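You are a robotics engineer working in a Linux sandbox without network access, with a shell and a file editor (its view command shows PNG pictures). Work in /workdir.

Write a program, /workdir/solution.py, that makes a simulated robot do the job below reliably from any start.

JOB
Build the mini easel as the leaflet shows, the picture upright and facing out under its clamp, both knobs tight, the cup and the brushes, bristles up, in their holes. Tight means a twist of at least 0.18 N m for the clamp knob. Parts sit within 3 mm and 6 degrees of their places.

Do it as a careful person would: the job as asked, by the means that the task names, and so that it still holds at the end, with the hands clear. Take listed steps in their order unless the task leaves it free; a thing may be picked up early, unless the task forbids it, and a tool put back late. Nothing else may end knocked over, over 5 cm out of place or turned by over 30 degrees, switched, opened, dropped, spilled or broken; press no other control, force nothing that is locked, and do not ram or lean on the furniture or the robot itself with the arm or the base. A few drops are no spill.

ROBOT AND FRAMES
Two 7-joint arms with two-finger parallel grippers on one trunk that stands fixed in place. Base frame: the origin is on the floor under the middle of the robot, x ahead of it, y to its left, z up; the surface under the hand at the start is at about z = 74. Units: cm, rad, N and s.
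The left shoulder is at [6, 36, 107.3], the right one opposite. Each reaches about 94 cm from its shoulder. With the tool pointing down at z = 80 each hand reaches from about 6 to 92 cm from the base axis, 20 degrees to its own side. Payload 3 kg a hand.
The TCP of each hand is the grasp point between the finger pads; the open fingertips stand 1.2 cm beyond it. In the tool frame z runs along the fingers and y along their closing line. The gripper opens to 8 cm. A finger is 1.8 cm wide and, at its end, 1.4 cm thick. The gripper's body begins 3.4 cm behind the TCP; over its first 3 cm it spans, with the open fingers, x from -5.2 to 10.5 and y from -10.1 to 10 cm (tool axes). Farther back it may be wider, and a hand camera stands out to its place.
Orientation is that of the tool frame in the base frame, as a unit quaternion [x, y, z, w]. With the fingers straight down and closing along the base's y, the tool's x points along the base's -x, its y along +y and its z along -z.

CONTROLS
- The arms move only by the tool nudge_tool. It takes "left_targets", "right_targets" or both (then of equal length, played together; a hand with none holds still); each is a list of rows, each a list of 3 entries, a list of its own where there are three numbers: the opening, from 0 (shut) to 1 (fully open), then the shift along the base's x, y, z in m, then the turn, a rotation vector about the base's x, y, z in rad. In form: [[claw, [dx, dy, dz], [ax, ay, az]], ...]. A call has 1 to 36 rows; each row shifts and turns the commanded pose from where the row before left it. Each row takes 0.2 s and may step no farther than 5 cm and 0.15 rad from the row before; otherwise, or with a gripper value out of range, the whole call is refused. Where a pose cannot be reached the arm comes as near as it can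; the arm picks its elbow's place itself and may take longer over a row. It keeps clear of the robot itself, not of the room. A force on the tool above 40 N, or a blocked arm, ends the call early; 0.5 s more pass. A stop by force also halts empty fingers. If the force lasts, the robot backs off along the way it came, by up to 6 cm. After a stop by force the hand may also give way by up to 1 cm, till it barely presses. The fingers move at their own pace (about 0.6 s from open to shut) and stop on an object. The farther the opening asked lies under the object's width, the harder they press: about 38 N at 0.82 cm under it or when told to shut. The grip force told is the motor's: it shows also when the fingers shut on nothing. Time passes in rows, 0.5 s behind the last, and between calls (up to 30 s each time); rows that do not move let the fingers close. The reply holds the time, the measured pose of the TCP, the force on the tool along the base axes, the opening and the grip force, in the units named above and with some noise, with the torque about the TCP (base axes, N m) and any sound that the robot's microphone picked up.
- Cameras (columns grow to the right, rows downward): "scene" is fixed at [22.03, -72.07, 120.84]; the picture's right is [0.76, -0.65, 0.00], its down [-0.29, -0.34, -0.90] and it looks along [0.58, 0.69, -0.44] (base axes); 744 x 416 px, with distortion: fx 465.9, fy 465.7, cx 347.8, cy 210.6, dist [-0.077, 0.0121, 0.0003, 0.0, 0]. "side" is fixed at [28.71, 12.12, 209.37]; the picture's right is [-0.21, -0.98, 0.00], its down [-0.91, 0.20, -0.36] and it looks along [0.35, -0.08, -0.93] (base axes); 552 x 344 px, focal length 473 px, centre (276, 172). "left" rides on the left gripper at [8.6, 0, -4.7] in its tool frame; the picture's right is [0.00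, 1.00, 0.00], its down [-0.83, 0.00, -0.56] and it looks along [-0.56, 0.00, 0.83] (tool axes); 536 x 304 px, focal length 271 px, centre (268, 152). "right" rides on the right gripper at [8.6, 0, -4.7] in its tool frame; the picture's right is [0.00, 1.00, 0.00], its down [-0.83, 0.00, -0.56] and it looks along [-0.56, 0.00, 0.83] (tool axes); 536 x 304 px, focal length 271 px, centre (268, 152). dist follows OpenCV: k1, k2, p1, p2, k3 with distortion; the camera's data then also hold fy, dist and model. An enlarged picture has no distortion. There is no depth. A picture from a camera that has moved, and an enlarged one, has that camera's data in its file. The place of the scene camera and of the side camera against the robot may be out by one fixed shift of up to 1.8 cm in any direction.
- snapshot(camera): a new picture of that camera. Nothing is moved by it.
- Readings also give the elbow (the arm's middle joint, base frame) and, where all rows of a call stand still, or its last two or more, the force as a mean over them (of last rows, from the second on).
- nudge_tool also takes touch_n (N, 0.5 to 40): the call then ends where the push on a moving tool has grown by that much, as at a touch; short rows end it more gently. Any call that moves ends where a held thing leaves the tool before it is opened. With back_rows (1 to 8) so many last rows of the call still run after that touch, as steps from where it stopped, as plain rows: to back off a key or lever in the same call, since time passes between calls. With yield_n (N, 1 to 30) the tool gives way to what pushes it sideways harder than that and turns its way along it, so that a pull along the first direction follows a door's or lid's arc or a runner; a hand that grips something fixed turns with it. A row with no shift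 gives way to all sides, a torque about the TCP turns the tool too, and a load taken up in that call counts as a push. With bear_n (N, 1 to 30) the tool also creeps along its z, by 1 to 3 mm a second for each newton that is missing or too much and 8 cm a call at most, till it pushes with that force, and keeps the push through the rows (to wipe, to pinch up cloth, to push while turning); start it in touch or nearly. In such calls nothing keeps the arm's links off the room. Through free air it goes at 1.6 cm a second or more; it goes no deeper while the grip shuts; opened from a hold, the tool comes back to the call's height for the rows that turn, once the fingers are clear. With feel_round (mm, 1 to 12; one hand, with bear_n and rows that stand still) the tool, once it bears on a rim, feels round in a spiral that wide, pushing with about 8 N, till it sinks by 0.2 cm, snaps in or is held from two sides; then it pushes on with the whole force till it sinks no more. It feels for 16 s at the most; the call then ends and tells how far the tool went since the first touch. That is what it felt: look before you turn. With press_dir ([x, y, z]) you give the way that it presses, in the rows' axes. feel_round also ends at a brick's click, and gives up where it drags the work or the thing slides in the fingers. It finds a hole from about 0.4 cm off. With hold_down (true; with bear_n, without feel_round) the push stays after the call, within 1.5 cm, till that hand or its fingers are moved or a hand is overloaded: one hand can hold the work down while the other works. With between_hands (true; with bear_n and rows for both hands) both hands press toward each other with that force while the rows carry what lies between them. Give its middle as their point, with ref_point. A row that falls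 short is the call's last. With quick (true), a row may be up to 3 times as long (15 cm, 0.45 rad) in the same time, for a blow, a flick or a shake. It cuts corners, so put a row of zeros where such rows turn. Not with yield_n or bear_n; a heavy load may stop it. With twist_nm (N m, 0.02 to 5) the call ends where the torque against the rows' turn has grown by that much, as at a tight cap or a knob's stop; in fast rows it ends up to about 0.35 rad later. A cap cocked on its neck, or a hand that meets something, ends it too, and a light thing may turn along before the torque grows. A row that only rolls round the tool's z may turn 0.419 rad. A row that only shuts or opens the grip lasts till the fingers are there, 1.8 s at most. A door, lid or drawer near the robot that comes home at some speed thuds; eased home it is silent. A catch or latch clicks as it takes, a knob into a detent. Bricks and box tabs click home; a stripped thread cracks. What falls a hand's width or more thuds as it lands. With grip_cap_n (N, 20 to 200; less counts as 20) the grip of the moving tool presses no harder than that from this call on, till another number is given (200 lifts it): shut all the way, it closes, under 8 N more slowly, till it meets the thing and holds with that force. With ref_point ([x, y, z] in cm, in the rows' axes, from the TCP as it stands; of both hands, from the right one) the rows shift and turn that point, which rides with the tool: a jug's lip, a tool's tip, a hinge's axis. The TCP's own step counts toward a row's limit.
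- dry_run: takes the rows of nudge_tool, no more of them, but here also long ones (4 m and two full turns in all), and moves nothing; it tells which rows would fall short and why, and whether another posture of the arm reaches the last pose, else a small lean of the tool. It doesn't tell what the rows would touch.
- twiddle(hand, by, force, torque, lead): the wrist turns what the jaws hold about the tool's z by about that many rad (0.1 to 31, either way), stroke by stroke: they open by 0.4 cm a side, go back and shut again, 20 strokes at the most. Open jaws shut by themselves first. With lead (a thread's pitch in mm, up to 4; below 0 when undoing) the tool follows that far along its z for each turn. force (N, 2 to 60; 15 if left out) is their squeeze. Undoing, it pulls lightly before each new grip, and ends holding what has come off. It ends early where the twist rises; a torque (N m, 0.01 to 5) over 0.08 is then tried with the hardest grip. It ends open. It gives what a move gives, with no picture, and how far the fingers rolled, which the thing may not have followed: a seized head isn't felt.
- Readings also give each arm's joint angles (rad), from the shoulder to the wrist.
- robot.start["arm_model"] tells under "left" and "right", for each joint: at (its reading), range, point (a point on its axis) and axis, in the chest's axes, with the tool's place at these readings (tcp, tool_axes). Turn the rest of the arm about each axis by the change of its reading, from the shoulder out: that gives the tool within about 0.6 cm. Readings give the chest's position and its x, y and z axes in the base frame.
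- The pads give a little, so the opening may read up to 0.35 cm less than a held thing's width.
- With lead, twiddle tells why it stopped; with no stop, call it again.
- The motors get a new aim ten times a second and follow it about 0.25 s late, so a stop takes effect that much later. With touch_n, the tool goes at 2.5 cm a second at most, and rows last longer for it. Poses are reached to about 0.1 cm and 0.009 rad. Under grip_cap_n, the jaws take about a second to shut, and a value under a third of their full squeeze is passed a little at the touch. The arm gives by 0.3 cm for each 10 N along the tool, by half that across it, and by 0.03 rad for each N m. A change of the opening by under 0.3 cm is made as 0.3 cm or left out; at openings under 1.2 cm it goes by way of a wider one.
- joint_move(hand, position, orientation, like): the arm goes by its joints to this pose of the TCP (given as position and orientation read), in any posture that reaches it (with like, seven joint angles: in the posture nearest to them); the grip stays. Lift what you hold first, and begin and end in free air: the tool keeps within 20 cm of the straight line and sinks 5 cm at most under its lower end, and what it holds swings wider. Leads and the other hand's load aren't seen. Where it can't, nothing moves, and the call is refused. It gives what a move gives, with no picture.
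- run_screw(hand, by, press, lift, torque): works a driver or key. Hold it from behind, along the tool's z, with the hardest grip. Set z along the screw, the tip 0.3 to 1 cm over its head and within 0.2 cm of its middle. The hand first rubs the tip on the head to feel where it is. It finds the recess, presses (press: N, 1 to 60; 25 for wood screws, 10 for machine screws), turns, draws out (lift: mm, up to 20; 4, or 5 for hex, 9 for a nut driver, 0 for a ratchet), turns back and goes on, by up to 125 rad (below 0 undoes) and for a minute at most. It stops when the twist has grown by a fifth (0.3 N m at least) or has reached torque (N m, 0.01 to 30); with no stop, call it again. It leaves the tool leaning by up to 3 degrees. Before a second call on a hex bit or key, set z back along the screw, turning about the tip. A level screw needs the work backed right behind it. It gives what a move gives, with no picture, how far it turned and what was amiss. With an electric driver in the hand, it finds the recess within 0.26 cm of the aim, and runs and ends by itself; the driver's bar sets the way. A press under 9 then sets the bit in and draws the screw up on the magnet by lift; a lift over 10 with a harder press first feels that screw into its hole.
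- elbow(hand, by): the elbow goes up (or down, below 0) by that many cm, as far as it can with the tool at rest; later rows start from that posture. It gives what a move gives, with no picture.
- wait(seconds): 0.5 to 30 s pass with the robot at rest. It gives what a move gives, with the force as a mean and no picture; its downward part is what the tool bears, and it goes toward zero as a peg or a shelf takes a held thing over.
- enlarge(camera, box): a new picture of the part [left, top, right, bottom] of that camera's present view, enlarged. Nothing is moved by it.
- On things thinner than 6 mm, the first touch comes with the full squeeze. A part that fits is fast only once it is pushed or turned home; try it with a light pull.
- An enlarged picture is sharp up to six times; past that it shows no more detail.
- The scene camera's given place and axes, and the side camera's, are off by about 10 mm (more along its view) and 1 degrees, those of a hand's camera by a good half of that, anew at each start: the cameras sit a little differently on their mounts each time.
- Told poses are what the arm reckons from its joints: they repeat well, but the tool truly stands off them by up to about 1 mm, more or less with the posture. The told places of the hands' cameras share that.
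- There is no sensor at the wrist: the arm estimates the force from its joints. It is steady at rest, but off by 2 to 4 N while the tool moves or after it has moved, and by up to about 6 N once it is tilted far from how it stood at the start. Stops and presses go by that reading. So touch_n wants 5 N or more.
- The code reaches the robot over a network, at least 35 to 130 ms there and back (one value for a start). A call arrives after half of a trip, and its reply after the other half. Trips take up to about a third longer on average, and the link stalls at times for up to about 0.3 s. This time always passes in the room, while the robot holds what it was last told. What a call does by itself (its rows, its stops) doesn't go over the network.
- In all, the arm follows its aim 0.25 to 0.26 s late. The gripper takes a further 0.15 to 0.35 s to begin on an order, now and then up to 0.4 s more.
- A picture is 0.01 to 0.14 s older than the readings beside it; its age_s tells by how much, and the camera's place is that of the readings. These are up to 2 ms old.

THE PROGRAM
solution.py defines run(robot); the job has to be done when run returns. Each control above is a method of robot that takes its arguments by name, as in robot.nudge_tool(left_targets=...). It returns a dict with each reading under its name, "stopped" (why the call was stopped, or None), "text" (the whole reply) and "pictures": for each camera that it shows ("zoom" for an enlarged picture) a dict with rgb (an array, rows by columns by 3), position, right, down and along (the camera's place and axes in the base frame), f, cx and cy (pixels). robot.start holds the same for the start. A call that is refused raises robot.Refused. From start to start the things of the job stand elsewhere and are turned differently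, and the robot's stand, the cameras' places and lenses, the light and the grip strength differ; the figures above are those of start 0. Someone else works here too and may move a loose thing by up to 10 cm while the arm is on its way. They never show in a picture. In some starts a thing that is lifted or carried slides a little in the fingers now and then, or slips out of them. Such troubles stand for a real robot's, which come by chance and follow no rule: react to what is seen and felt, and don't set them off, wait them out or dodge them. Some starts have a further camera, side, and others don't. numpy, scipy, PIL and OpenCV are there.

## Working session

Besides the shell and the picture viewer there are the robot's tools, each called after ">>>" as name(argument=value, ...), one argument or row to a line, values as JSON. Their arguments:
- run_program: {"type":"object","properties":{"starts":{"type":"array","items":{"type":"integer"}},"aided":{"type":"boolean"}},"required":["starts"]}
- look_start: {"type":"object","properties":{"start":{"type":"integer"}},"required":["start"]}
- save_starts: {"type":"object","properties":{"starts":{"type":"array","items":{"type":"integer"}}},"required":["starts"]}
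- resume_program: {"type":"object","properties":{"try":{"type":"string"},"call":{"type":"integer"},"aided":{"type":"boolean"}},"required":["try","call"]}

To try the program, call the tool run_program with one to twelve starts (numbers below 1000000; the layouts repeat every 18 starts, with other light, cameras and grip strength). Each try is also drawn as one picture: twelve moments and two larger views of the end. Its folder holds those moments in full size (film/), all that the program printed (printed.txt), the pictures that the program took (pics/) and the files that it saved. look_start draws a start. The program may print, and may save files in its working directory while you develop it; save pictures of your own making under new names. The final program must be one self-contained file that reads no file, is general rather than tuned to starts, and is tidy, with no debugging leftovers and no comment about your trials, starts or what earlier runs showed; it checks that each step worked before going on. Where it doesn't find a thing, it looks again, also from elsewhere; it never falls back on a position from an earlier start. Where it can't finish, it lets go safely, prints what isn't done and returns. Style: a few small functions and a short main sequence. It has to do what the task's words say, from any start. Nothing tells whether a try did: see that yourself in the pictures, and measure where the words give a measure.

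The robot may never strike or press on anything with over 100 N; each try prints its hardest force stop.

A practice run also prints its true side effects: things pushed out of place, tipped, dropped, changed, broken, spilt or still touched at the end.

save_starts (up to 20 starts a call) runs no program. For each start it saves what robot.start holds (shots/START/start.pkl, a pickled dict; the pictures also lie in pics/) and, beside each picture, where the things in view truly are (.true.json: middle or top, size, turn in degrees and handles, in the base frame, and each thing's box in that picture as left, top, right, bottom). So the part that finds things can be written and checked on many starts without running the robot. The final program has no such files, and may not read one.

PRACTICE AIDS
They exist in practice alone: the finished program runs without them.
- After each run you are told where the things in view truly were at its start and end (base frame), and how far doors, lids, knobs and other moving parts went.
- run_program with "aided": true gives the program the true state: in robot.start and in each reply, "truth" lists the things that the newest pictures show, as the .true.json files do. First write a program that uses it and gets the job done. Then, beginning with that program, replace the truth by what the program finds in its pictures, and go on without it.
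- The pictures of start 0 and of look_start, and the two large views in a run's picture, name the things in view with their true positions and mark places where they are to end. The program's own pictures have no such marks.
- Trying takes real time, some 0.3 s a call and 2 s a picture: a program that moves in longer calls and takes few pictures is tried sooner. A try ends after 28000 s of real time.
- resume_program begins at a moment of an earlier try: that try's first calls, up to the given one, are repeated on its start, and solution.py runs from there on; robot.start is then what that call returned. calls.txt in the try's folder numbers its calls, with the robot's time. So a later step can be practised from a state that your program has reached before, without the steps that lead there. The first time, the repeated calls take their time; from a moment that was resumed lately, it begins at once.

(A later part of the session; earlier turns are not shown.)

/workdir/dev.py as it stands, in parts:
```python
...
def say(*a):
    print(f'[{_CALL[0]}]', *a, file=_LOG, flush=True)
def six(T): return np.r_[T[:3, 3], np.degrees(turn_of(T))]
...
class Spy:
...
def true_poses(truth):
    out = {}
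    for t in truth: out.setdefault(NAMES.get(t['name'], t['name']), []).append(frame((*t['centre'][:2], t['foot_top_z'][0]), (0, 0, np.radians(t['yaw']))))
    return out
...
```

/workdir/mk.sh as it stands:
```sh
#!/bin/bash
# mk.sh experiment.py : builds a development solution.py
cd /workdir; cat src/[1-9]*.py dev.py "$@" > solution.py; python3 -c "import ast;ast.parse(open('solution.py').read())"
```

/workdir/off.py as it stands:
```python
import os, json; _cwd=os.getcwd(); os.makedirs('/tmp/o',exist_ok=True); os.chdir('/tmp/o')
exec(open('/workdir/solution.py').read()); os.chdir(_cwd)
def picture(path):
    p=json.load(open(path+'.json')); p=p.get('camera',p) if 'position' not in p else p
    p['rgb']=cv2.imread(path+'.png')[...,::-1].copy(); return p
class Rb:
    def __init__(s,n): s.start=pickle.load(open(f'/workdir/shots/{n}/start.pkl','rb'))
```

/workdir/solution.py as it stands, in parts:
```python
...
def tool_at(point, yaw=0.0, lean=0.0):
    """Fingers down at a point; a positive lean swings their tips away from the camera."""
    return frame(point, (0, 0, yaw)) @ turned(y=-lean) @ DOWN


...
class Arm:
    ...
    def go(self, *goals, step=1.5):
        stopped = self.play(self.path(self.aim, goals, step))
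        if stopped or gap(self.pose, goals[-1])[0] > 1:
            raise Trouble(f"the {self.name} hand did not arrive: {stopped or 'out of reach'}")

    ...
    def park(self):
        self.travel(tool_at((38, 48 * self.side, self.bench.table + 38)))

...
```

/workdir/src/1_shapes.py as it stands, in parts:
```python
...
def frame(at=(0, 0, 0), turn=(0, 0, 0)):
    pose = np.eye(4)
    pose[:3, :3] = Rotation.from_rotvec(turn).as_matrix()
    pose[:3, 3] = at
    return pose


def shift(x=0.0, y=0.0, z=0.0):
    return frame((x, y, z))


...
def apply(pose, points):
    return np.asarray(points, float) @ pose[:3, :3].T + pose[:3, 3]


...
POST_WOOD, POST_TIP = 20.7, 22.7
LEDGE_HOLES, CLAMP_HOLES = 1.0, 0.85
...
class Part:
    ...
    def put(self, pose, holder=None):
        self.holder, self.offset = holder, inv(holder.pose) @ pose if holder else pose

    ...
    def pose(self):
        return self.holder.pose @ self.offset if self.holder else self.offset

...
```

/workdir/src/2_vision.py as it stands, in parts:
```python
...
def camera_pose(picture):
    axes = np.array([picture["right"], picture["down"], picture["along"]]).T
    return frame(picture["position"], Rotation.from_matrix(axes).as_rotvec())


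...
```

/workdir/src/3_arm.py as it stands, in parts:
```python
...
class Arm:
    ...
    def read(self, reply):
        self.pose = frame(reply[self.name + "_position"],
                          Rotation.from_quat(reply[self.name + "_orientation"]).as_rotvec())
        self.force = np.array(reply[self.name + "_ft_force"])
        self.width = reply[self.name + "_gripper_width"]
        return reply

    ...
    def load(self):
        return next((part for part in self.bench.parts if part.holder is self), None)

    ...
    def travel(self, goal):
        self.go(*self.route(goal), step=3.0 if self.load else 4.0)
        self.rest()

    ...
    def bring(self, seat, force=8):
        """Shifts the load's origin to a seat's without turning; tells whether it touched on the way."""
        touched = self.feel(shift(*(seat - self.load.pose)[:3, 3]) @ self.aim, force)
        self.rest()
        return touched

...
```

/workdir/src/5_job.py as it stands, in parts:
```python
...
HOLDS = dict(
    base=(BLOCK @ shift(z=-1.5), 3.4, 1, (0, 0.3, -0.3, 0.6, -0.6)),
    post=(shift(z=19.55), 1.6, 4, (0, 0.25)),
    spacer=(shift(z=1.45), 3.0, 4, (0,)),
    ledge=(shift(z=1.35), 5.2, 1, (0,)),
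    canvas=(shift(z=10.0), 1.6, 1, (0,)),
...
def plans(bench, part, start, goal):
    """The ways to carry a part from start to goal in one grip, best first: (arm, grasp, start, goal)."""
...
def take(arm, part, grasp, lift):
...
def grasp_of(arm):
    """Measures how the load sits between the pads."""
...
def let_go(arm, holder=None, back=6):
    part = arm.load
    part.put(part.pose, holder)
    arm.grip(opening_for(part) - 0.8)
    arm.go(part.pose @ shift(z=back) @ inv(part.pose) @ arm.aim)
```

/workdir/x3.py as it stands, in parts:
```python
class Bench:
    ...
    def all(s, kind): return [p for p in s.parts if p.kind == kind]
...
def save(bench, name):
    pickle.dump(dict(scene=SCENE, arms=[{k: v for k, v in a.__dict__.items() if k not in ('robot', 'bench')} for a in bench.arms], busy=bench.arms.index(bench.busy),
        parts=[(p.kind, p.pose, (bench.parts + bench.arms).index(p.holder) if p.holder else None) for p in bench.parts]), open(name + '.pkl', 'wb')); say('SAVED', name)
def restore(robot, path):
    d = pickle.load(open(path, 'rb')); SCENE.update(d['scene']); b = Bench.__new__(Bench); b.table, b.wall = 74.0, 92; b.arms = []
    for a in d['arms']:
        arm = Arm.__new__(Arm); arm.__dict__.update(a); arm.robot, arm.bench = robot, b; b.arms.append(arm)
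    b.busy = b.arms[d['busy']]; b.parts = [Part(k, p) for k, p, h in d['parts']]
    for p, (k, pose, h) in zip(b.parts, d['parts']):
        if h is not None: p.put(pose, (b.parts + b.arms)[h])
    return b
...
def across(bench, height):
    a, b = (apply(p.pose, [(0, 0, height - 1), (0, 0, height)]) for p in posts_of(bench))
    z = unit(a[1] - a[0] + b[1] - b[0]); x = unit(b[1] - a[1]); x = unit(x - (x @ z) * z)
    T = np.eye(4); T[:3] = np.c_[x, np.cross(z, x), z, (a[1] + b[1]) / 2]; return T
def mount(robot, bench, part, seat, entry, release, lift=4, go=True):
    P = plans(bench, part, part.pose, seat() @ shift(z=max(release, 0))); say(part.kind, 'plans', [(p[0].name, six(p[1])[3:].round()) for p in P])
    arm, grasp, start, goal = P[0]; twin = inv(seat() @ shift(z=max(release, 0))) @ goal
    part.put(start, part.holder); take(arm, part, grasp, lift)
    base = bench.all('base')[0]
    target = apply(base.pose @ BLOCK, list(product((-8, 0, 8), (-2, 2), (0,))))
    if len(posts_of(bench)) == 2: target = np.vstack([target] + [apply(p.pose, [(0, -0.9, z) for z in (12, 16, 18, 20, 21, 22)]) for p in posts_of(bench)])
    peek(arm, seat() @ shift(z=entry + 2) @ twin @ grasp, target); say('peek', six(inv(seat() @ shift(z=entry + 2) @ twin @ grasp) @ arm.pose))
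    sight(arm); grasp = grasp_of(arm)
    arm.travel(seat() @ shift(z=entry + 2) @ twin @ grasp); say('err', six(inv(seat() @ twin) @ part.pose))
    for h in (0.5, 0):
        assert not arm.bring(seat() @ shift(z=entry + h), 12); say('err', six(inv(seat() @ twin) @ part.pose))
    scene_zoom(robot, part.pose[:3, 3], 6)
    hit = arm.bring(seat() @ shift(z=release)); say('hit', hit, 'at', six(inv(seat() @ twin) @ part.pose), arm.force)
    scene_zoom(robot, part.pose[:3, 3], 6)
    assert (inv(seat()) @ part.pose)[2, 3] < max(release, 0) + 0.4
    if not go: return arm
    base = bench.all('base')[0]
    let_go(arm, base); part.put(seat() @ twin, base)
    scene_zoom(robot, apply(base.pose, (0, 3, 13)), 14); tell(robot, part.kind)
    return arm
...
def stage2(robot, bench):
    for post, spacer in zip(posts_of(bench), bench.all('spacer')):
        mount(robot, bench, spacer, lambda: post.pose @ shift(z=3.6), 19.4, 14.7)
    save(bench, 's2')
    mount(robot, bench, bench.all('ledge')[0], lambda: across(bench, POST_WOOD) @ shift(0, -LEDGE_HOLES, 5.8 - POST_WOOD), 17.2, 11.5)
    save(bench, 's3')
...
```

```bash
cd /workdir; d=runs/019_start2; tail -n +7 $d/log.txt | cut -c1-200 | grep -v "stopped in row"
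```

```text
[40] post plans [('left', array([  0., 166.,   0.])), ('left', array([  0., 180.,   0.]))]
[44]   fit#1 post  0.71/71 moved [ 0.02  0.06  0.   -0.02  0.27  0.32] at [57.66 44.   74.4 ]
[50] peek [ 2.82  8.36 -6.24 -0.03 -0.04 -0.12]
[51]   fit#2 base  0.87/143 moved [ 0.06 -0.03  0.   -0.   -0.   -0.02] at [49.43  8.18 73.98]
[53]   fit#3 post held 0.99/95 0.86/81 0.58/54 0.44/31 0.42/27 0.27/-8 0.22/-20 moved [-0.02 -0.09  0.04 -0.25 -0.04  0.09] at [48.64 22.51 87.51]
[55] err [-0.05  0.01  5.96 -0.06  0.03 -0.08]
[57] err [ 0.02  0.02  4.53 -0.06  0.03 -0.08]
[59] err [-0.04 -0.04  4.01 -0.06  0.03 -0.08]
[62] hit True at [ 0.04 -0.03  0.1  -0.06  0.03 -0.08] [ 1.5 -0.8  1.2]
[66]    TRUE {'name': 'easel post', 'centre': [53.7, 14.7, 86.8], 'yaw': 5.0, 'tilt': 11, 'foot_top_z': [75.5, 98.1]}
[66]    TRUE {'name': 'easel post', 'centre': [59.0, 38.7, 85.7], 'yaw': -76.0, 'tilt': 0, 'foot_top_z': [74.4, 97.1]}
[66] post plans [('left', array([  0., 180.,   0.])), ('left', array([  0., 166.,   0.]))]
[70]   fit#4 post  0.70/83 moved [-0.02  0.02  0.    0.08  0.17  1.45] at [58.98 38.71 74.4 ]
[76] peek [-3.57  7.67 -6.77  0.14 -0.12 -0.26]
[77]   fit#5 base  0.83/106 moved [-0.04  0.   -0.   -0.   -0.   -0.02] at [49.43  8.22 73.98]
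[78]   fit#6 post  0.78/77 moved [-0.01 -0.    0.   -0.18  0.74 -0.06] at [51.6  14.44 75.55]
[78] tip [-6.07  0.28 19.1 ]
[80]   fit#7 post held 0.99/99 0.88/90 0.56/50 0.42/27 0.40/23 0.40/24 0.37/18 moved [-0.08 -0.03  0.04 -0.09  0.    0.01] at [57.69 10.54 87.56]
[82] err [-0.01  0.09  6.   -0.09 -0.11 -0.15]
[84] err [-0.02 -0.1   4.54 -0.09 -0.11 -0.15]
[86] err [ 0.02  0.02  3.99 -0.09 -0.11 -0.15]
[89] hit True at [ 0.   -0.04  0.15  0.03 -0.01 -0.14] [1.8 0.2 1.3]
[93]    TRUE {'name': 'easel post', 'centre': [53.7, 14.7, 86.8], 'yaw': 5.0, 'tilt': 11, 'foot_top_z': [75.5, 98.1]}
[93]    TRUE {'name': 'easel post', 'centre': [54.8, 2.7, 86.8], 'yaw': -85.0, 'tilt': 10, 'foot_top_z': [75.5, 98.1]}
[93] SAVED s1
[93] spacer plans [('left', array([  0., 180.,   0.]))]
[97]   fit#8 spacer  0.80/91 moved [ 0.03  0.01 -0.    0.   -0.    0.4 ] at [34.42 -4.33 74.  ]
[103] peek [ 0.11  0.13 -0.95  0.37  0.09 -0.19]
[104]   fit#9 base  0.87/141 moved [-0.03 -0.02  0.   -0.   -0.    0.06] at [49.4   8.24 73.98]
[105]   fit#10 post  0.70/75 moved [-0.01  0.01  0.    0.08  0.4   0.67] at [51.56 14.47 75.55]
[105] tip [-6.04  0.43 19.1 ]
[105]   fit#11 post  0.81/92 moved [-0.02  0.01  0.    0.67  1.05  0.27] at [52.66  2.53 75.56]
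[105] tip [ 6.25  0.4  19.1 ]
[107]   fit#12 spacer held 0.99/123 0.37/16 0.19/-33 0.18/-43 0.12/-65 0.13/-61 0.08/-70 moved [ 0.05  0.01  0.1   0.04 -0.62 -0.09] at [ 56.34  15.09 101.15]
[109] err [ 0.07  0.04 21.36  0.04 -0.16  0.  ]
[111] err [-0.06  0.05 19.93  0.04 -0.16  0.  ]
[113] err [ 0.04  0.07 19.36  0.04 -0.16  0.  ]
[116] hit False at [ 0.01 -0.1  14.67  0.01 -0.04  0.35] [0.2 0.  1.8]
[118]    > nudge_tool {}  ['heard: thud']
[120]    TRUE {'name': 'spacer block', 'centre': [52.5, 14.6, 80.2], 'yaw': 4.0, 'tilt': 10, 'foot_top_z': [78.9, 81.6]}
[120]    TRUE {'name': 'spacer block', 'centre': [66.0, 19.6, 75.1], 'yaw': -120.0, 'tilt': 0, 'foot_top_z': [74.0, 76.2]}
[120] spacer plans []
```

```bash
cd /workdir
cat > x5.py <<'E'
def relocate(bench, part, goal):
    for lean in ((0,), (0, 0.3, -0.3, 0.5, -0.5)):
        h = HOLDS[part.kind]; HOLDS[part.kind] = (h[0] @ shift(z=0.2 * (len(lean) > 1)), h[1], h[2], lean)
        P = plans(bench, part, part.pose, goal); HOLDS[part.kind] = h
        if P: break
    arm, grasp, start, goal = P[0]; say('relocate', part.kind, arm.name, six(grasp))
    part.put(start); take(arm, part, grasp, 4)
    arm.travel(shift(z=3) @ goal @ grasp); grasp_of(arm); say('down', arm.bring(goal @ shift(z=-0.3)), part.pose[:3, 3])
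    let_go(arm); part.put(goal)
def run(robot):
    robot = Spy(robot); bench = restore(robot, '/workdir/runs/019_start2/s1.pkl'); base = bench.all('base')[0]
    sp = bench.all('spacer')[1]
    relocate(bench, sp, frame((34, 10, 74)))
    stage2(robot, bench)
    arm = mount(robot, bench, bench.all('canvas')[0], lambda: across(bench, 12) @ shift(0, -1.75, 7.0 - 12), 1.0, -0.5, standoff=(0, -2.5, 2))
    save(bench, 's4')
    mount(robot, bench, bench.all('clamp')[0], lambda: across(bench, POST_WOOD) @ shift(0, -CLAMP_HOLES, 17.5 - POST_WOOD), 5.0, -0.5)
    save(bench, 's5')
    mount(robot, bench, bench.all('rail')[0], lambda: across(bench, POST_WOOD), 2.3, -0.5)
    save(bench, 's6')
E
sed -i 's/lift=4, go=True/lift=4, go=True, standoff=(0, 0, 2)/; s/seat() @ shift(z=entry + 2) @ twin/seat() @ shift(z=entry) @ shift(*standoff) @ twin/g' x3.py; ./mk.sh x3.py x5.py
```

```text
(no output)
```

>>> resume_program(
  try="019_start2",
  call=93,
  aided=true,
)

```text
start 2: the program crashed; ended at 277 s after 73 calls; force stops 0; side effects: none; picture: runs/020_start2/film.png
truly, at the start (base frame, cm): easel base middle [49.5, 8.2, 76.7], turned -85.0 degrees; easel post middle [57.6, 44.0, 85.7], turned -76.0 degrees; spacer block middle [34.4, -4.3, 75.1], turned -88.0 degrees; stubby brush middle [60.2, 33.8, 81.1], turned -76.0 degrees; easel post middle [59.0, 38.7, 85.7], turned -76.0 degrees; spacer block middle [66.0, 19.6, 75.1], turned -120.0 degrees; stubby brush middle [61.2, 29.4, 81.1], turned -76.0 degrees; canvas ledge middle [41.4, 34.8, 74.9], turned 171.0 degrees; posy canvas middle [61.0, -20.9, 80.1], turned -89.0 degrees; canvas clamp middle [47.6, -19.2, 74.8], turned -116.0 degrees; top rail middle [32.4, -20.9, 74.6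], turned 128.0 degrees; dipping cup middle [36.2, 25.8, 76.4], turned 90.0 degrees; clamp knob middle [63.6, 1.3, 74.9], turned -50.0 degrees; clamp knob middle [64.9, -5.0, 74.9], turned 171.0 degrees; parts holder middle [59.4, 36.7, 75.5], turned -76.0 degrees; canvas holder middle [61.0, -20.9, 75.3], turned -89.0 degrees
truly, at the end (base frame, cm): easel base middle [49.5, 8.2, 76.7], turned -85.0 degrees; easel post middle [53.7, 14.6, 86.8], turned 5.0 degrees; spacer block middle [52.5, 14.5, 80.2], turned 5.0 degrees; stubby brush middle [60.2, 33.8, 81.1], turned -76.0 degrees; easel post middle [54.8, 2.7, 86.8], turned -85.0 degrees; spacer block middle [53.6, 2.6, 80.2], turned -175.0 degrees; stubby brush middle [61.2, 29.4, 81.1], turned -76.0 degrees; canvas ledge middle [41.4, 34.8, 74.9], turned 171.0 degrees; posy canvas middle [61.0, -20.9, 80.1], turned -89.0 degrees; canvas clamp middle [47.6, -19.2, 74.8], turned -116.0 degrees; top rail middle [32.4, -20.9, 74.6], turned 128.0 degrees; dipping cup middle [36.2, 25.8, 76.4], turned 90.0 degrees; clamp knob middle [63.6, 1.3, 74.9], turned -50.0 degrees; clamp knob middle [64.9, -5.0, 74.9], turned 171.0 degrees; canvas holder middle [61.0, -20.9, 75.3], turned -89.0 degrees; easel leaflet middle [80.9, -24.8, 87.3], turned -97.0 degrees
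Traceback (most recent call last):
  File "solution.py", line 810, in run
    stage2(robot, bench)
    ~~~~~~^^^^^^^^^^^^^^
  File "solution.py", line 792, in stage2
    mount(robot, bench, bench.all('ledge')[0], lambda: across(bench, POST_WOOD) @ shift(0, -LEDGE_HOLES, 5.8 - POST_WOOD), 17.2, 11.5)
    ~~~~~^^^^^^^^^^^^^^^^^^^^^^^^^^^^^^^^^^^^^^^^^^^^^^^^^^^^^^^^^^^^^^^^^^^^^^^^^^^^^^^^^^^^^^^^^^^^^^^^^^^^^^^^^^^^^^^^^^^^^^^^^^^^^
  File "solution.py", line 759, in mount
    arm, grasp, start, goal = P[0]; twin = inv(seat() @ shift(z=max(release, 0))) @ goal
                              ~^^^
IndexError: list index out of range
```

```bash
cd /workdir; cat > t4.py <<'E'
exec(open('off.py').read())
import glob
S={}; tab=[]
tops=dict(base=[(x,y,1.3) for x in (-9.3,9.3) for y in (-2,0,7)]+[(x,-6,3.35) for x in (-5.7,-1,1,3)], ledge=[(x,0,1.2) for x in range(-4,5)], rail=[(x,0,1.2) for x in range(-4,5)],
 clamp=[(x,0,1.7) for x in range(-4,5)], spacer=[(1.2,0,2.2),(-1.2,0,2.2),(0,1.2,2.2),(0,-1.2,2.2)], knob=[(.7,0,1.9),(-.7,0,1.9),(0,.7,1.9)], cup=[(0,0,3),(1,0,3),(0,1,3)],
 rack=[(x,y,3) for x in (-9,-5,0,5) for y in (-2.2,2.2)], stand=[(x,-2.8,.6) for x in (-4,0,4)], canvas=[(x,0,11) for x in (-5,0,5)], brush=[(0,0,z) for z in (4,5,6)], post=[(0,0,z) for z in (6,10,14)])
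for d in sorted(glob.glob('shots/*')):
    for cam in ('left','right'):
        f=f'{d}/pics/000_{cam}'; p=picture(f); C=camera_pose(p); rgb=p['rgb'].astype(float)
        px=lambda P:(lambda s:p['f']*s[:,:2]/s[:,2:]+[p['cx'],p['cy']])(apply(inv(C),P)).astype(int)
        ok=lambda u:u[(u>0).all(1)&(u[:,0]<535)&(u[:,1]<250)]
        u=ok(px([(x,y,74) for x in range(35,75,2) for y in range(-35,36,2)])); c=rgb[u[:,1],u[:,0]]; c=c[c[:,1]>c[:,0]*1.08]; t=np.median(c,0); tab.append(t)
        l=np.log(c/t); S.setdefault('table',[]).append(np.c_[l[:,0]-l[:,1],l[:,2]-l[:,1],l[:,1]])
        T=true_poses(json.load(open(f+'.true.json'))['things'])
        # remove the mount error roughly: skip
        for k,P in tops.items():
            for pose in T.get(k,[]):
                u=ok(px(apply(pose,P)))
                if len(u): c=rgb[u[:,1],u[:,0]]; l=np.log((c+1)/t); S.setdefault(k,[]).append(np.c_[l[:,0]-l[:,1],l[:,2]-l[:,1],l[:,1]])
tab=np.array(tab); print('table',tab.min(0),np.median(tab,0),tab.max(0), np.percentile(np.log(tab[:,[0,2]]/tab[:,1:2]),[0,50,100],axis=0).T)
for k,v in S.items():
    v=np.vstack(v)
    if k!='table': v=v[(v[:,0]>0.13)]
    print(k.ljust(7),len(v),*[np.percentile(v[:,i],[5,25,50,75,95]) for i in range(3)])
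E
python3 t4.py
```

```text
table [ 85. 106.  83.] [117.75 144.5  119.25] [156. 195. 172.] [[-0.34 -0.21 -0.14]
 [-0.28 -0.2  -0.08]]
table   10191 [-0.02 -0.01  0.    0.01  0.04] [-0.02 -0.01  0.    0.01  0.03] [-0.29 -0.06  0.    0.03  0.09]
base    377 [0.43 0.52 0.55 0.57 0.62] [-0.41 -0.34 -0.32 -0.28 -0.2 ] [-0.44 -0.09  0.01  0.08  0.16]
ledge   201 [0.43 0.51 0.53 0.55 0.57] [-0.36 -0.32 -0.29 -0.24 -0.2 ] [0.01 0.06 0.1  0.15 0.21]
spacer  116 [0.2  0.44 0.49 0.53 0.68] [-0.49 -0.19 -0.09 -0.03  0.  ] [-2.04 -1.21 -0.65 -0.5  -0.3 ]
knob    88 [0.14 0.2  0.22 0.23 0.25] [0.06 0.13 0.14 0.15 0.18] [-1.41 -0.93 -0.87 -0.79 -0.53]
rack    160 [0.21 0.25 0.27 0.29 0.56] [-0.34  0.08  0.11  0.13  0.15] [-0.96 -0.84 -0.7  -0.63 -0.27]
stand   70 [0.19 0.23 0.26 0.27 0.28] [0.05 0.1  0.12 0.13 0.15] [-1.31 -0.91 -0.84 -0.78 -0.7 ]
post    105 [0.5  0.54 0.57 0.59 0.62] [-0.47 -0.42 -0.39 -0.36 -0.29] [-0.52 -0.39 -0.27 -0.17 -0.08]
rail    87 [0.29 0.44 0.52 0.53 0.56] [-0.31 -0.29 -0.27 -0.22 -0.16] [-0.14  0.07  0.11  0.15  0.18]
clamp   165 [0.46 0.53 0.55 0.57 0.6 ] [-0.16 -0.14 -0.11 -0.08 -0.02] [-0.67 -0.61 -0.56 -0.51 -0.36]
cup     58 [0.75 1.17 1.5  2.38 3.26] [0.04 0.11 0.16 0.22 0.58] [-3.94 -3.04 -1.57 -1.16 -0.59]
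brush   14 [0.18 0.24 0.25 0.27 0.28] [0.09 0.12 0.13 0.18 0.31] [-1.01 -0.92 -0.86 -0.77 -0.71]
canvas  55 [0.16 0.19 0.23 0.25 0.29] [0.06 0.11 0.13 0.15 0.17] [0.01 0.41 0.46 0.51 0.56]
```

```bash
cd /workdir
cat > x6.py <<'E'
SURVEY = (36, 40, -0.4), (56, 44, -0.2), (74, 36, -0.15), (69, 9, -0.15), (52, 4, -0.3), (36, 12, -0.4)
def run(robot):
    robot = Spy(robot); b = Bench(robot); b.wall = 200; out = []; T = {}
    for arm in b.arms: arm.go(shift(z=112 - arm.aim[2, 3]) @ arm.aim, step=3)
    for arm in b.arms: arm.park()
    for arm in b.arms:
        for x, y, lean in SURVEY:
            arm.travel(tool_at((x, y * arm.side, 112), 0, lean))
            p = robot.snapshot(camera=arm.name)['pictures'][arm.name]; out.append((arm.name, p, arm.pose))
            for t in robot.truth: T[t['name'], tuple(t['centre'])] = t
        arm.park()
    pickle.dump(dict(start=robot.start, views=out, truth=list(T.values())), open('survey.pkl', 'wb'))
E
./mk.sh x3.py x6.py
```

```text
(no output)
```

>>> run_program(
  starts=[18,19,20,21,22,23,24,25,26],
  aided=true,
)

```text
start 18: the program ran to its end; ended at 62 s after 46 calls; force stops 0; side effects: none; picture: runs/021_start18/film.png
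truly, at the start (base frame, cm): easel base middle [85.0, 6.8, 76.7], turned 4.0 degrees; easel post middle [78.5, 37.5, 85.7], turned -68.0 degrees; spacer block middle [50.3, 4.9, 75.1], turned 69.0 degrees; stubby brush middle [82.4, 27.7, 81.1], turned -68.0 degrees; easel post middle [80.6, 32.3, 85.7], turned -68.0 degrees; spacer block middle [64.5, 17.3, 75.1], turned -166.0 degrees; stubby brush middle [84.1, 23.5, 81.1], turned -68.0 degrees; canvas ledge middle [59.7, 26.6, 74.9], turned 179.0 degrees; posy canvas middle [81.3, -22.3, 80.1], turned -74.0 degrees; canvas clamp middle [71.4, -20.0, 74.8], turned -87.0 degrees; top rail middle [55.2, -31.3, 74.6], turned -51.0 degrees; dipping cup middle [53.6, -11.8, 76.4], turned -126.0 degrees; clamp knob middle [61.3, -13.4, 74.9], turned 86.0 degrees; clamp knob middle [67.4, -4.1, 74.9], turned 20.0 degrees; parts holder middle [81.3, 30.5, 75.5], turned -68.0 degrees; canvas holder middle [81.3, -22.3, 75.3], turned -74.0 degrees
truly, at the end (base frame, cm): easel base middle [85.0, 6.8, 76.7], turned 4.0 degrees; easel post middle [78.5, 37.5, 85.7], turned -68.0 degrees; spacer block middle [50.3, 4.9, 75.1], turned 69.0 degrees; stubby brush middle [82.4, 27.7, 81.1], turned -68.0 degrees; easel post middle [80.6, 32.3, 85.7], turned -68.0 degrees; spacer block middle [64.5, 17.3, 75.1], turned -166.0 degrees; stubby brush middle [84.1, 23.5, 81.1], turned -68.0 degrees; canvas ledge middle [59.7, 26.6, 74.9], turned 179.0 degrees; posy canvas middle [81.3, -22.3, 80.1], turned -74.0 degrees; canvas clamp middle [71.4, -20.0, 74.8], turned -87.0 degrees; top rail middle [55.2, -31.3, 74.6], turned -51.0 degrees; dipping cup middle [53.6, -11.8, 76.4], turned -126.0 degrees; clamp knob middle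 [61.3, -13.4, 74.9], turned 86.0 degrees; clamp knob middle [67.4, -4.1, 74.9], turned 20.0 degrees

start 19: the program ran to its end; ended at 60 s after 46 calls; force stops 0; side effects: none; picture: runs/021_start19/film.png
truly, at the start (base frame, cm): easel base middle [63.1, -3.6, 76.7], turned -99.0 degrees; easel post middle [80.0, 26.8, 85.7], turned -79.0 degrees; spacer block middle [49.6, 21.7, 75.1], turned -61.0 degrees; stubby brush middle [81.9, 16.5, 81.1], turned -79.0 degrees; easel post middle [81.0, 21.4, 85.7], turned -79.0 degrees; spacer block middle [48.4, 6.7, 75.1], turned -40.0 degrees; stubby brush middle [82.8, 12.1, 81.1], turned -79.0 degrees; canvas ledge middle [61.0, 20.0, 74.9], turned 56.0 degrees; posy canvas middle [77.4, -29.9, 80.1], turned -95.0 degrees; canvas clamp middle [57.7, -25.7, 74.8], turned -80.0 degrees; top rail middle [45.4, -18.6, 74.6], turned -56.0 degrees; dipping cup middle [79.8, -5.5, 76.4], turned -71.0 degrees; clamp knob middle [47.5, 14.3, 74.9], turned 139.0 degrees; clamp knob middle [43.9, 0.1, 74.9], turned -143.0 degrees; canvas holder middle [77.4, -29.9, 75.3], turned -95.0 degrees; parts holder middle [81.4, 19.5, 75.5], turned -79.0 degrees
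truly, at the end (base frame, cm): easel base middle [63.1, -3.6, 76.7], turned -99.0 degrees; easel post middle [80.0, 26.8, 85.7], turned -79.0 degrees; spacer block middle [49.6, 21.7, 75.1], turned -61.0 degrees; stubby brush middle [81.9, 16.5, 81.1], turned -79.0 degrees; easel post middle [81.0, 21.4, 85.7], turned -79.0 degrees; spacer block middle [48.4, 6.7, 75.1], turned -40.0 degrees; stubby brush middle [82.8, 12.1, 81.1], turned -79.0 degrees; canvas ledge middle [61.0, 20.0, 74.9], turned 56.0 degrees; posy canvas middle [77.4, -29.9, 80.1], turned -95.0 degrees; canvas clamp middle [57.7, -25.7, 74.8], turned -80.0 degrees; top rail middle [45.4, -18.6, 74.6], turned -56.0 degrees; dipping cup middle [79.8, -5.5, 76.4], turned -71.0 degrees; clamp knob middle [47.5, 14.3, 74.9], turned 139.0 degrees; clamp knob middle [43.9, 0.1, 74.9], turned -143.0 degrees

start 20: the program ran to its end; ended at 58 s after 46 calls; force stops 0; side effects: none; picture: runs/021_start20/film.png
truly, at the start (base frame, cm): easel base middle [49.4, 8.3, 76.7], turned -85.0 degrees; easel post middle [57.6, 44.0, 85.7], turned -76.0 degrees; spacer block middle [34.4, -4.3, 75.1], turned -88.0 degrees; stubby brush middle [60.1, 33.8, 81.1], turned -76.0 degrees; easel post middle [58.9, 38.7, 85.7], turned -76.0 degrees; spacer block middle [66.0, 19.7, 75.1], turned -120.0 degrees; stubby brush middle [61.2, 29.5, 81.1], turned -76.0 degrees; canvas ledge middle [41.3, 34.8, 74.9], turned 171.0 degrees; posy canvas middle [61.0, -20.9, 80.1], turned -89.0 degrees; canvas clamp middle [47.6, -19.2, 74.8], turned -116.0 degrees; top rail middle [32.4, -20.9, 74.6], turned 128.0 degrees; dipping cup middle [36.2, 25.8, 76.4], turned 90.0 degrees; clamp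 knob middle [63.6, 1.3, 74.9], turned -50.0 degrees; clamp knob middle [64.9, -5.0, 74.9], turned 171.0 degrees; canvas holder middle [61.0, -20.9, 75.3], turned -89.0 degrees; easel leaflet middle [81.0, -24.7, 87.3], turned -97.0 degrees
truly, at the end (base frame, cm): easel base middle [49.4, 8.3, 76.7], turned -85.0 degrees; easel post middle [57.6, 44.0, 85.7], turned -76.0 degrees; spacer block middle [34.4, -4.3, 75.1], turned -88.0 degrees; stubby brush middle [60.1, 33.8, 81.1], turned -76.0 degrees; easel post middle [58.9, 38.7, 85.7], turned -76.0 degrees; spacer block middle [66.0, 19.7, 75.1], turned -120.0 degrees; stubby brush middle [61.2, 29.5, 81.1], turned -76.0 degrees; canvas ledge middle [41.3, 34.8, 74.9], turned 171.0 degrees; posy canvas middle [61.0, -20.9, 80.1], turned -89.0 degrees; canvas clamp middle [47.6, -19.2, 74.8], turned -116.0 degrees; top rail middle [32.4, -20.9, 74.6], turned 128.0 degrees; dipping cup middle [36.2, 25.8, 76.4], turned 90.0 degrees; clamp knob middle [63.6, 1.3, 74.9], turned -50.0 degrees; clamp knob middle [64.9, -5.0, 74.9], turned 171.0 degrees; parts holder middle [59.4, 36.7, 75.5], turned -76.0 degrees

start 21: the program ran to its end; ended at 57 s after 46 calls; force stops 0; side effects: none; picture: runs/021_start21/film.png
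truly, at the start (base frame, cm): easel base middle [62.2, -11.7, 76.7], turned 16.0 degrees; easel post middle [66.1, 27.4, 85.7], turned -88.0 degrees; spacer block middle [39.3, 19.2, 75.1], turned -116.0 degrees; stubby brush middle [66.4, 16.9, 81.1], turned -88.0 degrees; easel post middle [66.3, 21.9, 85.7], turned -88.0 degrees; spacer block middle [44.0, 8.9, 75.1], turned 153.0 degrees; stubby brush middle [66.6, 12.4, 81.1], turned -88.0 degrees; canvas ledge middle [44.4, 34.7, 74.9], turned -96.0 degrees; posy canvas middle [68.6, -36.6, 80.1], turned -94.0 degrees; canvas clamp middle [56.9, -34.8, 74.8], turned -93.0 degrees; top rail middle [40.2, -33.8, 74.6], turned 71.0 degrees; dipping cup middle [44.4, -0.2, 76.4], turned -89.0 degrees; clamp knob middle [82.1, -4.9, 74.9], turned 96.0 degrees; clamp knob middle [49.7, 10.1, 74.9], turned 83.0 degrees; parts holder middle [66.4, 19.9, 75.5], turned -88.0 degrees; canvas holder middle [68.6, -36.6, 75.3], turned -94.0 degrees
truly, at the end (base frame, cm): easel base middle [62.2, -11.7, 76.7], turned 16.0 degrees; easel post middle [66.1, 27.4, 85.7], turned -88.0 degrees; spacer block middle [39.3, 19.2, 75.1], turned -116.0 degrees; stubby brush middle [66.4, 16.9, 81.1], turned -88.0 degrees; easel post middle [66.3, 21.9, 85.7], turned -88.0 degrees; spacer block middle [44.0, 8.9, 75.1], turned 153.0 degrees; stubby brush middle [66.6, 12.4, 81.1], turned -88.0 degrees; canvas ledge middle [44.4, 34.7, 74.9], turned -96.0 degrees; posy canvas middle [68.6, -36.6, 80.1], turned -94.0 degrees; canvas clamp middle [56.9, -34.8, 74.8], turned -93.0 degrees; top rail middle [40.2, -33.8, 74.6], turned 71.0 degrees; dipping cup middle [44.4, -0.2, 76.4], turned -89.0 degrees; clamp knob middle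 [82.1, -4.9, 74.9], turned 96.0 degrees; clamp knob middle [49.7, 10.1, 74.9], turned 83.0 degrees

start 22: the program ran to its end; ended at 62 s after 46 calls; force stops 0; side effects: none; picture: runs/021_start22/film.png
truly, at the start (base frame, cm): easel base middle [66.8, 2.5, 76.7], turned 103.0 degrees; easel post middle [71.4, 32.6, 85.7], turned -121.0 degrees; spacer block middle [45.3, 7.3, 75.1], turned 28.0 degrees; stubby brush middle [66.0, 23.5, 81.1], turned -121.0 degrees; easel post middle [68.6, 27.8, 85.7], turned -121.0 degrees; spacer block middle [55.5, 28.5, 75.1], turned 43.0 degrees; stubby brush middle [63.7, 19.7, 81.1], turned -121.0 degrees; canvas ledge middle [47.0, 39.5, 74.9], turned 153.0 degrees; posy canvas middle [65.8, -28.1, 80.1], turned -92.0 degrees; canvas clamp middle [50.6, -27.6, 74.8], turned -5.0 degrees; top rail middle [38.7, -8.8, 74.6], turned 83.0 degrees; dipping cup middle [49.3, 17.5, 76.4], turned -116.0 degrees; clamp knob middle [51.9, -10.3, 74.9], turned 95.0 degrees; clamp knob middle [43.5, 25.4, 74.9], turned -54.0 degrees; canvas holder middle [65.8, -28.1, 75.3], turned -92.0 degrees; parts holder middle [67.6, 26.1, 75.5], turned -121.0 degrees
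truly, at the end (base frame, cm): easel base middle [66.8, 2.5, 76.7], turned 103.0 degrees; easel post middle [71.4, 32.6, 85.7], turned -121.0 degrees; spacer block middle [45.3, 7.3, 75.1], turned 28.0 degrees; stubby brush middle [66.0, 23.5, 81.1], turned -121.0 degrees; easel post middle [68.6, 27.8, 85.7], turned -121.0 degrees; spacer block middle [55.5, 28.5, 75.1], turned 43.0 degrees; stubby brush middle [63.7, 19.7, 81.1], turned -121.0 degrees; canvas ledge middle [47.0, 39.5, 74.9], turned 153.0 degrees; posy canvas middle [65.8, -28.1, 80.1], turned -92.0 degrees; canvas clamp middle [50.6, -27.6, 74.8], turned -5.0 degrees; top rail middle [38.7, -8.8, 74.6], turned 83.0 degrees; dipping cup middle [49.3, 17.5, 76.4], turned -116.0 degrees; clamp knob middle [51.9, -10.3, 74.9], turned 95.0 degrees; clamp knob middle [43.5, 25.4, 74.9], turned -54.0 degrees

start 23: the program ran to its end; ended at 58 s after 46 calls; force stops 0; side effects: none; picture: runs/021_start23/film.png
truly, at the start (base frame, cm): easel base middle [68.0, 18.3, 76.7], turned -178.0 degrees; easel post middle [78.0, 48.1, 85.7], turned -85.0 degrees; spacer block middle [50.3, 17.5, 75.1], turned -108.0 degrees; stubby brush middle [78.9, 37.7, 81.1], turned -85.0 degrees; easel post middle [78.5, 42.7, 85.7], turned -85.0 degrees; spacer block middle [43.7, 36.8, 75.1], turned -141.0 degrees; stubby brush middle [79.3, 33.2, 81.1], turned -85.0 degrees; canvas ledge middle [58.4, 40.4, 74.9], turned 77.0 degrees; posy canvas middle [70.9, -14.9, 80.1], turned -90.0 degrees; canvas clamp middle [61.6, -13.0, 74.8], turned -90.0 degrees; top rail middle [51.1, -22.3, 74.6], turned 99.0 degrees; dipping cup middle [72.1, 4.9, 76.4], turned 64.0 degrees; clamp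 knob middle [60.0, 4.5, 74.9], turned 83.0 degrees; clamp knob middle [45.5, 29.5, 74.9], turned -157.0 degrees; canvas holder middle [70.9, -14.9, 75.3], turned -90.0 degrees; easel leaflet middle [89.5, -20.6, 87.3], turned -93.0 degrees
truly, at the end (base frame, cm): easel base middle [68.0, 18.3, 76.7], turned -178.0 degrees; easel post middle [78.0, 48.1, 85.7], turned -85.0 degrees; spacer block middle [50.3, 17.5, 75.1], turned -108.0 degrees; stubby brush middle [78.9, 37.7, 81.1], turned -85.0 degrees; easel post middle [78.5, 42.7, 85.7], turned -85.0 degrees; spacer block middle [43.7, 36.8, 75.1], turned -141.0 degrees; stubby brush middle [79.3, 33.2, 81.1], turned -85.0 degrees; canvas ledge middle [58.4, 40.4, 74.9], turned 77.0 degrees; posy canvas middle [70.9, -14.9, 80.1], turned -90.0 degrees; canvas clamp middle [61.6, -13.0, 74.8], turned -90.0 degrees; top rail middle [51.1, -22.3, 74.6], turned 99.0 degrees; dipping cup middle [72.1, 4.9, 76.4], turned 64.0 degrees; clamp knob middle [60.0, 4.5, 74.9], turned 83.0 degrees; clamp knob middle [45.5, 29.5, 74.9], turned -157.0 degrees

start 24: the program ran to its end; ended at 58 s after 46 calls; force stops 0; side effects: none; picture: runs/021_start24/film.png
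truly, at the start (base frame, cm): easel base middle [61.4, 14.6, 76.7], turned -92.0 degrees; easel post middle [69.4, 50.0, 85.7], turned -67.0 degrees; spacer block middle [75.4, 20.5, 75.1], turned -121.0 degrees; stubby brush middle [73.6, 40.4, 81.1], turned -67.0 degrees; easel post middle [71.6, 45.0, 85.7], turned -67.0 degrees; spacer block middle [45.5, 11.7, 75.1], turned -107.0 degrees; stubby brush middle [75.4, 36.3, 81.1], turned -67.0 degrees; canvas ledge middle [45.9, 52.2, 74.9], turned 88.0 degrees; posy canvas middle [67.8, -17.3, 80.1], turned -118.0 degrees; canvas clamp middle [56.9, -15.3, 74.8], turned -90.0 degrees; top rail middle [42.5, -15.8, 74.6], turned 129.0 degrees; dipping cup middle [45.7, -1.1, 76.4], turned 132.0 degrees; clamp knob middle [42.6, 40.1, 74.9], turned -64.0 degrees; clamp knob middle [59.1, 34.2, 74.9], turned -73.0 degrees; parts holder middle [72.4, 43.1, 75.5], turned -67.0 degrees
truly, at the end (base frame, cm): easel base middle [61.4, 14.6, 76.7], turned -92.0 degrees; easel post middle [69.4, 50.0, 85.7], turned -67.0 degrees; spacer block middle [75.4, 20.5, 75.1], turned -121.0 degrees; stubby brush middle [73.6, 40.4, 81.1], turned -67.0 degrees; easel post middle [71.6, 45.0, 85.7], turned -67.0 degrees; spacer block middle [45.5, 11.7, 75.1], turned -107.0 degrees; stubby brush middle [75.4, 36.3, 81.1], turned -67.0 degrees; canvas ledge middle [45.9, 52.2, 74.9], turned 88.0 degrees; posy canvas middle [67.8, -17.3, 80.1], turned -118.0 degrees; canvas clamp middle [56.9, -15.3, 74.8], turned -90.0 degrees; top rail middle [42.5, -15.8, 74.6], turned 129.0 degrees; dipping cup middle [45.7, -1.1, 76.4], turned 132.0 degrees; clamp knob middle [42.6, 40.1, 74.9], turned -64.0 degrees; clamp knob middle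 [59.1, 34.2, 74.9], turned -73.0 degrees

start 25: the program ran to its end; ended at 57 s after 46 calls; force stops 0; side effects: none; picture: runs/021_start25/film.png
truly, at the start (base frame, cm): easel base middle [75.0, -2.8, 76.7], turned 179.0 degrees; easel post middle [79.3, 28.0, 85.7], turned -66.0 degrees; spacer block middle [50.8, 15.0, 75.1], turned 35.0 degrees; stubby brush middle [83.5, 18.4, 81.1], turned -66.0 degrees; easel post middle [81.5, 23.0, 85.7], turned -66.0 degrees; spacer block middle [44.3, 6.9, 75.1], turned -131.0 degrees; stubby brush middle [85.3, 14.3, 81.1], turned -66.0 degrees; canvas ledge middle [62.7, 24.5, 74.9], turned -107.0 degrees; posy canvas middle [75.4, -30.5, 80.1], turned -90.0 degrees; canvas clamp middle [61.8, -30.0, 74.8], turned -76.0 degrees; top rail middle [52.6, -22.7, 74.6], turned 91.0 degrees; dipping cup middle [51.7, -9.2, 76.4], turned 71.0 degrees; clamp knob middle [54.9, 28.6, 74.9], turned -91.0 degrees; clamp knob middle [54.5, 0.3, 74.9], turned 68.0 degrees; canvas holder middle [75.4, -30.5, 75.3], turned -90.0 degrees
truly, at the end (base frame, cm): easel base middle [75.0, -2.8, 76.7], turned 179.0 degrees; easel post middle [79.3, 28.0, 85.7], turned -66.0 degrees; spacer block middle [50.8, 15.0, 75.1], turned 35.0 degrees; stubby brush middle [83.5, 18.4, 81.1], turned -66.0 degrees; easel post middle [81.5, 23.0, 85.7], turned -66.0 degrees; spacer block middle [44.3, 6.9, 75.1], turned -131.0 degrees; stubby brush middle [85.3, 14.3, 81.1], turned -66.0 degrees; canvas ledge middle [62.7, 24.5, 74.9], turned -107.0 degrees; posy canvas middle [75.4, -30.5, 80.1], turned -90.0 degrees; canvas clamp middle [61.8, -30.0, 74.8], turned -76.0 degrees; top rail middle [52.6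, -22.7, 74.6], turned 91.0 degrees; dipping cup middle [51.7, -9.2, 76.4], turned 71.0 degrees; clamp knob middle [54.9, 28.6, 74.9], turned -91.0 degrees; clamp knob middle [54.5, 0.3, 74.9], turned 68.0 degrees

start 26: the program ran to its end; ended at 59 s after 46 calls; force stops 0; side effects: none; picture: runs/021_start26/film.png
truly, at the start (base frame, cm): easel base middle [64.3, -7.6, 76.7], turned -21.0 degrees; easel post middle [73.6, 23.7, 85.7], turned -61.0 degrees; spacer block middle [38.5, 5.7, 75.1], turned 176.0 degrees; stubby brush middle [78.6, 14.4, 81.1], turned -61.0 degrees; easel post middle [76.2, 18.8, 85.7], turned -61.0 degrees; spacer block middle [48.3, -7.9, 75.1], turned 99.0 degrees; stubby brush middle [80.8, 10.5, 81.1], turned -61.0 degrees; canvas ledge middle [56.7, 16.9, 74.9], turned 136.0 degrees; posy canvas middle [67.5, -33.1, 80.1], turned -99.0 degrees; canvas clamp middle [57.7, -32.6, 74.8], turned 90.0 degrees; top rail middle [44.1, -33.2, 74.6], turned -131.0 degrees; dipping cup middle [39.3, -6.2, 76.4], turned 100.0 degrees; clamp knob middle [53.1, 31.6, 74.9], turned 68.0 degrees; clamp knob middle [43.0, -16.7, 74.9], turned -144.0 degrees; parts holder middle [77.2, 17.1, 75.5], turned -61.0 degrees; canvas holder middle [67.5, -33.1, 75.3], turned -99.0 degrees
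truly, at the end (base frame, cm): easel base middle [64.3, -7.6, 76.7], turned -21.0 degrees; easel post middle [73.6, 23.7, 85.7], turned -61.0 degrees; spacer block middle [38.5, 5.7, 75.1], turned 176.0 degrees; stubby brush middle [78.6, 14.4, 81.1], turned -61.0 degrees; easel post middle [76.2, 18.8, 85.7], turned -61.0 degrees; spacer block middle [48.3, -7.9, 75.1], turned 99.0 degrees; stubby brush middle [80.8, 10.5, 81.1], turned -61.0 degrees; canvas ledge middle [56.7, 16.9, 74.9], turned 136.0 degrees; posy canvas middle [67.5, -33.1, 80.1], turned -99.0 degrees; canvas clamp middle [57.7, -32.6, 74.8], turned 90.0 degrees; top rail middle [44.1, -33.2, 74.6], turned -131.0 degrees; dipping cup middle [39.3, -6.2, 76.4], turned 100.0 degrees; clamp knob middle [53.1, 31.6, 74.9], turned 68.0 degrees; clamp knob middle [43.0, -16.7, 74.9], turned -144.0 degrees
```

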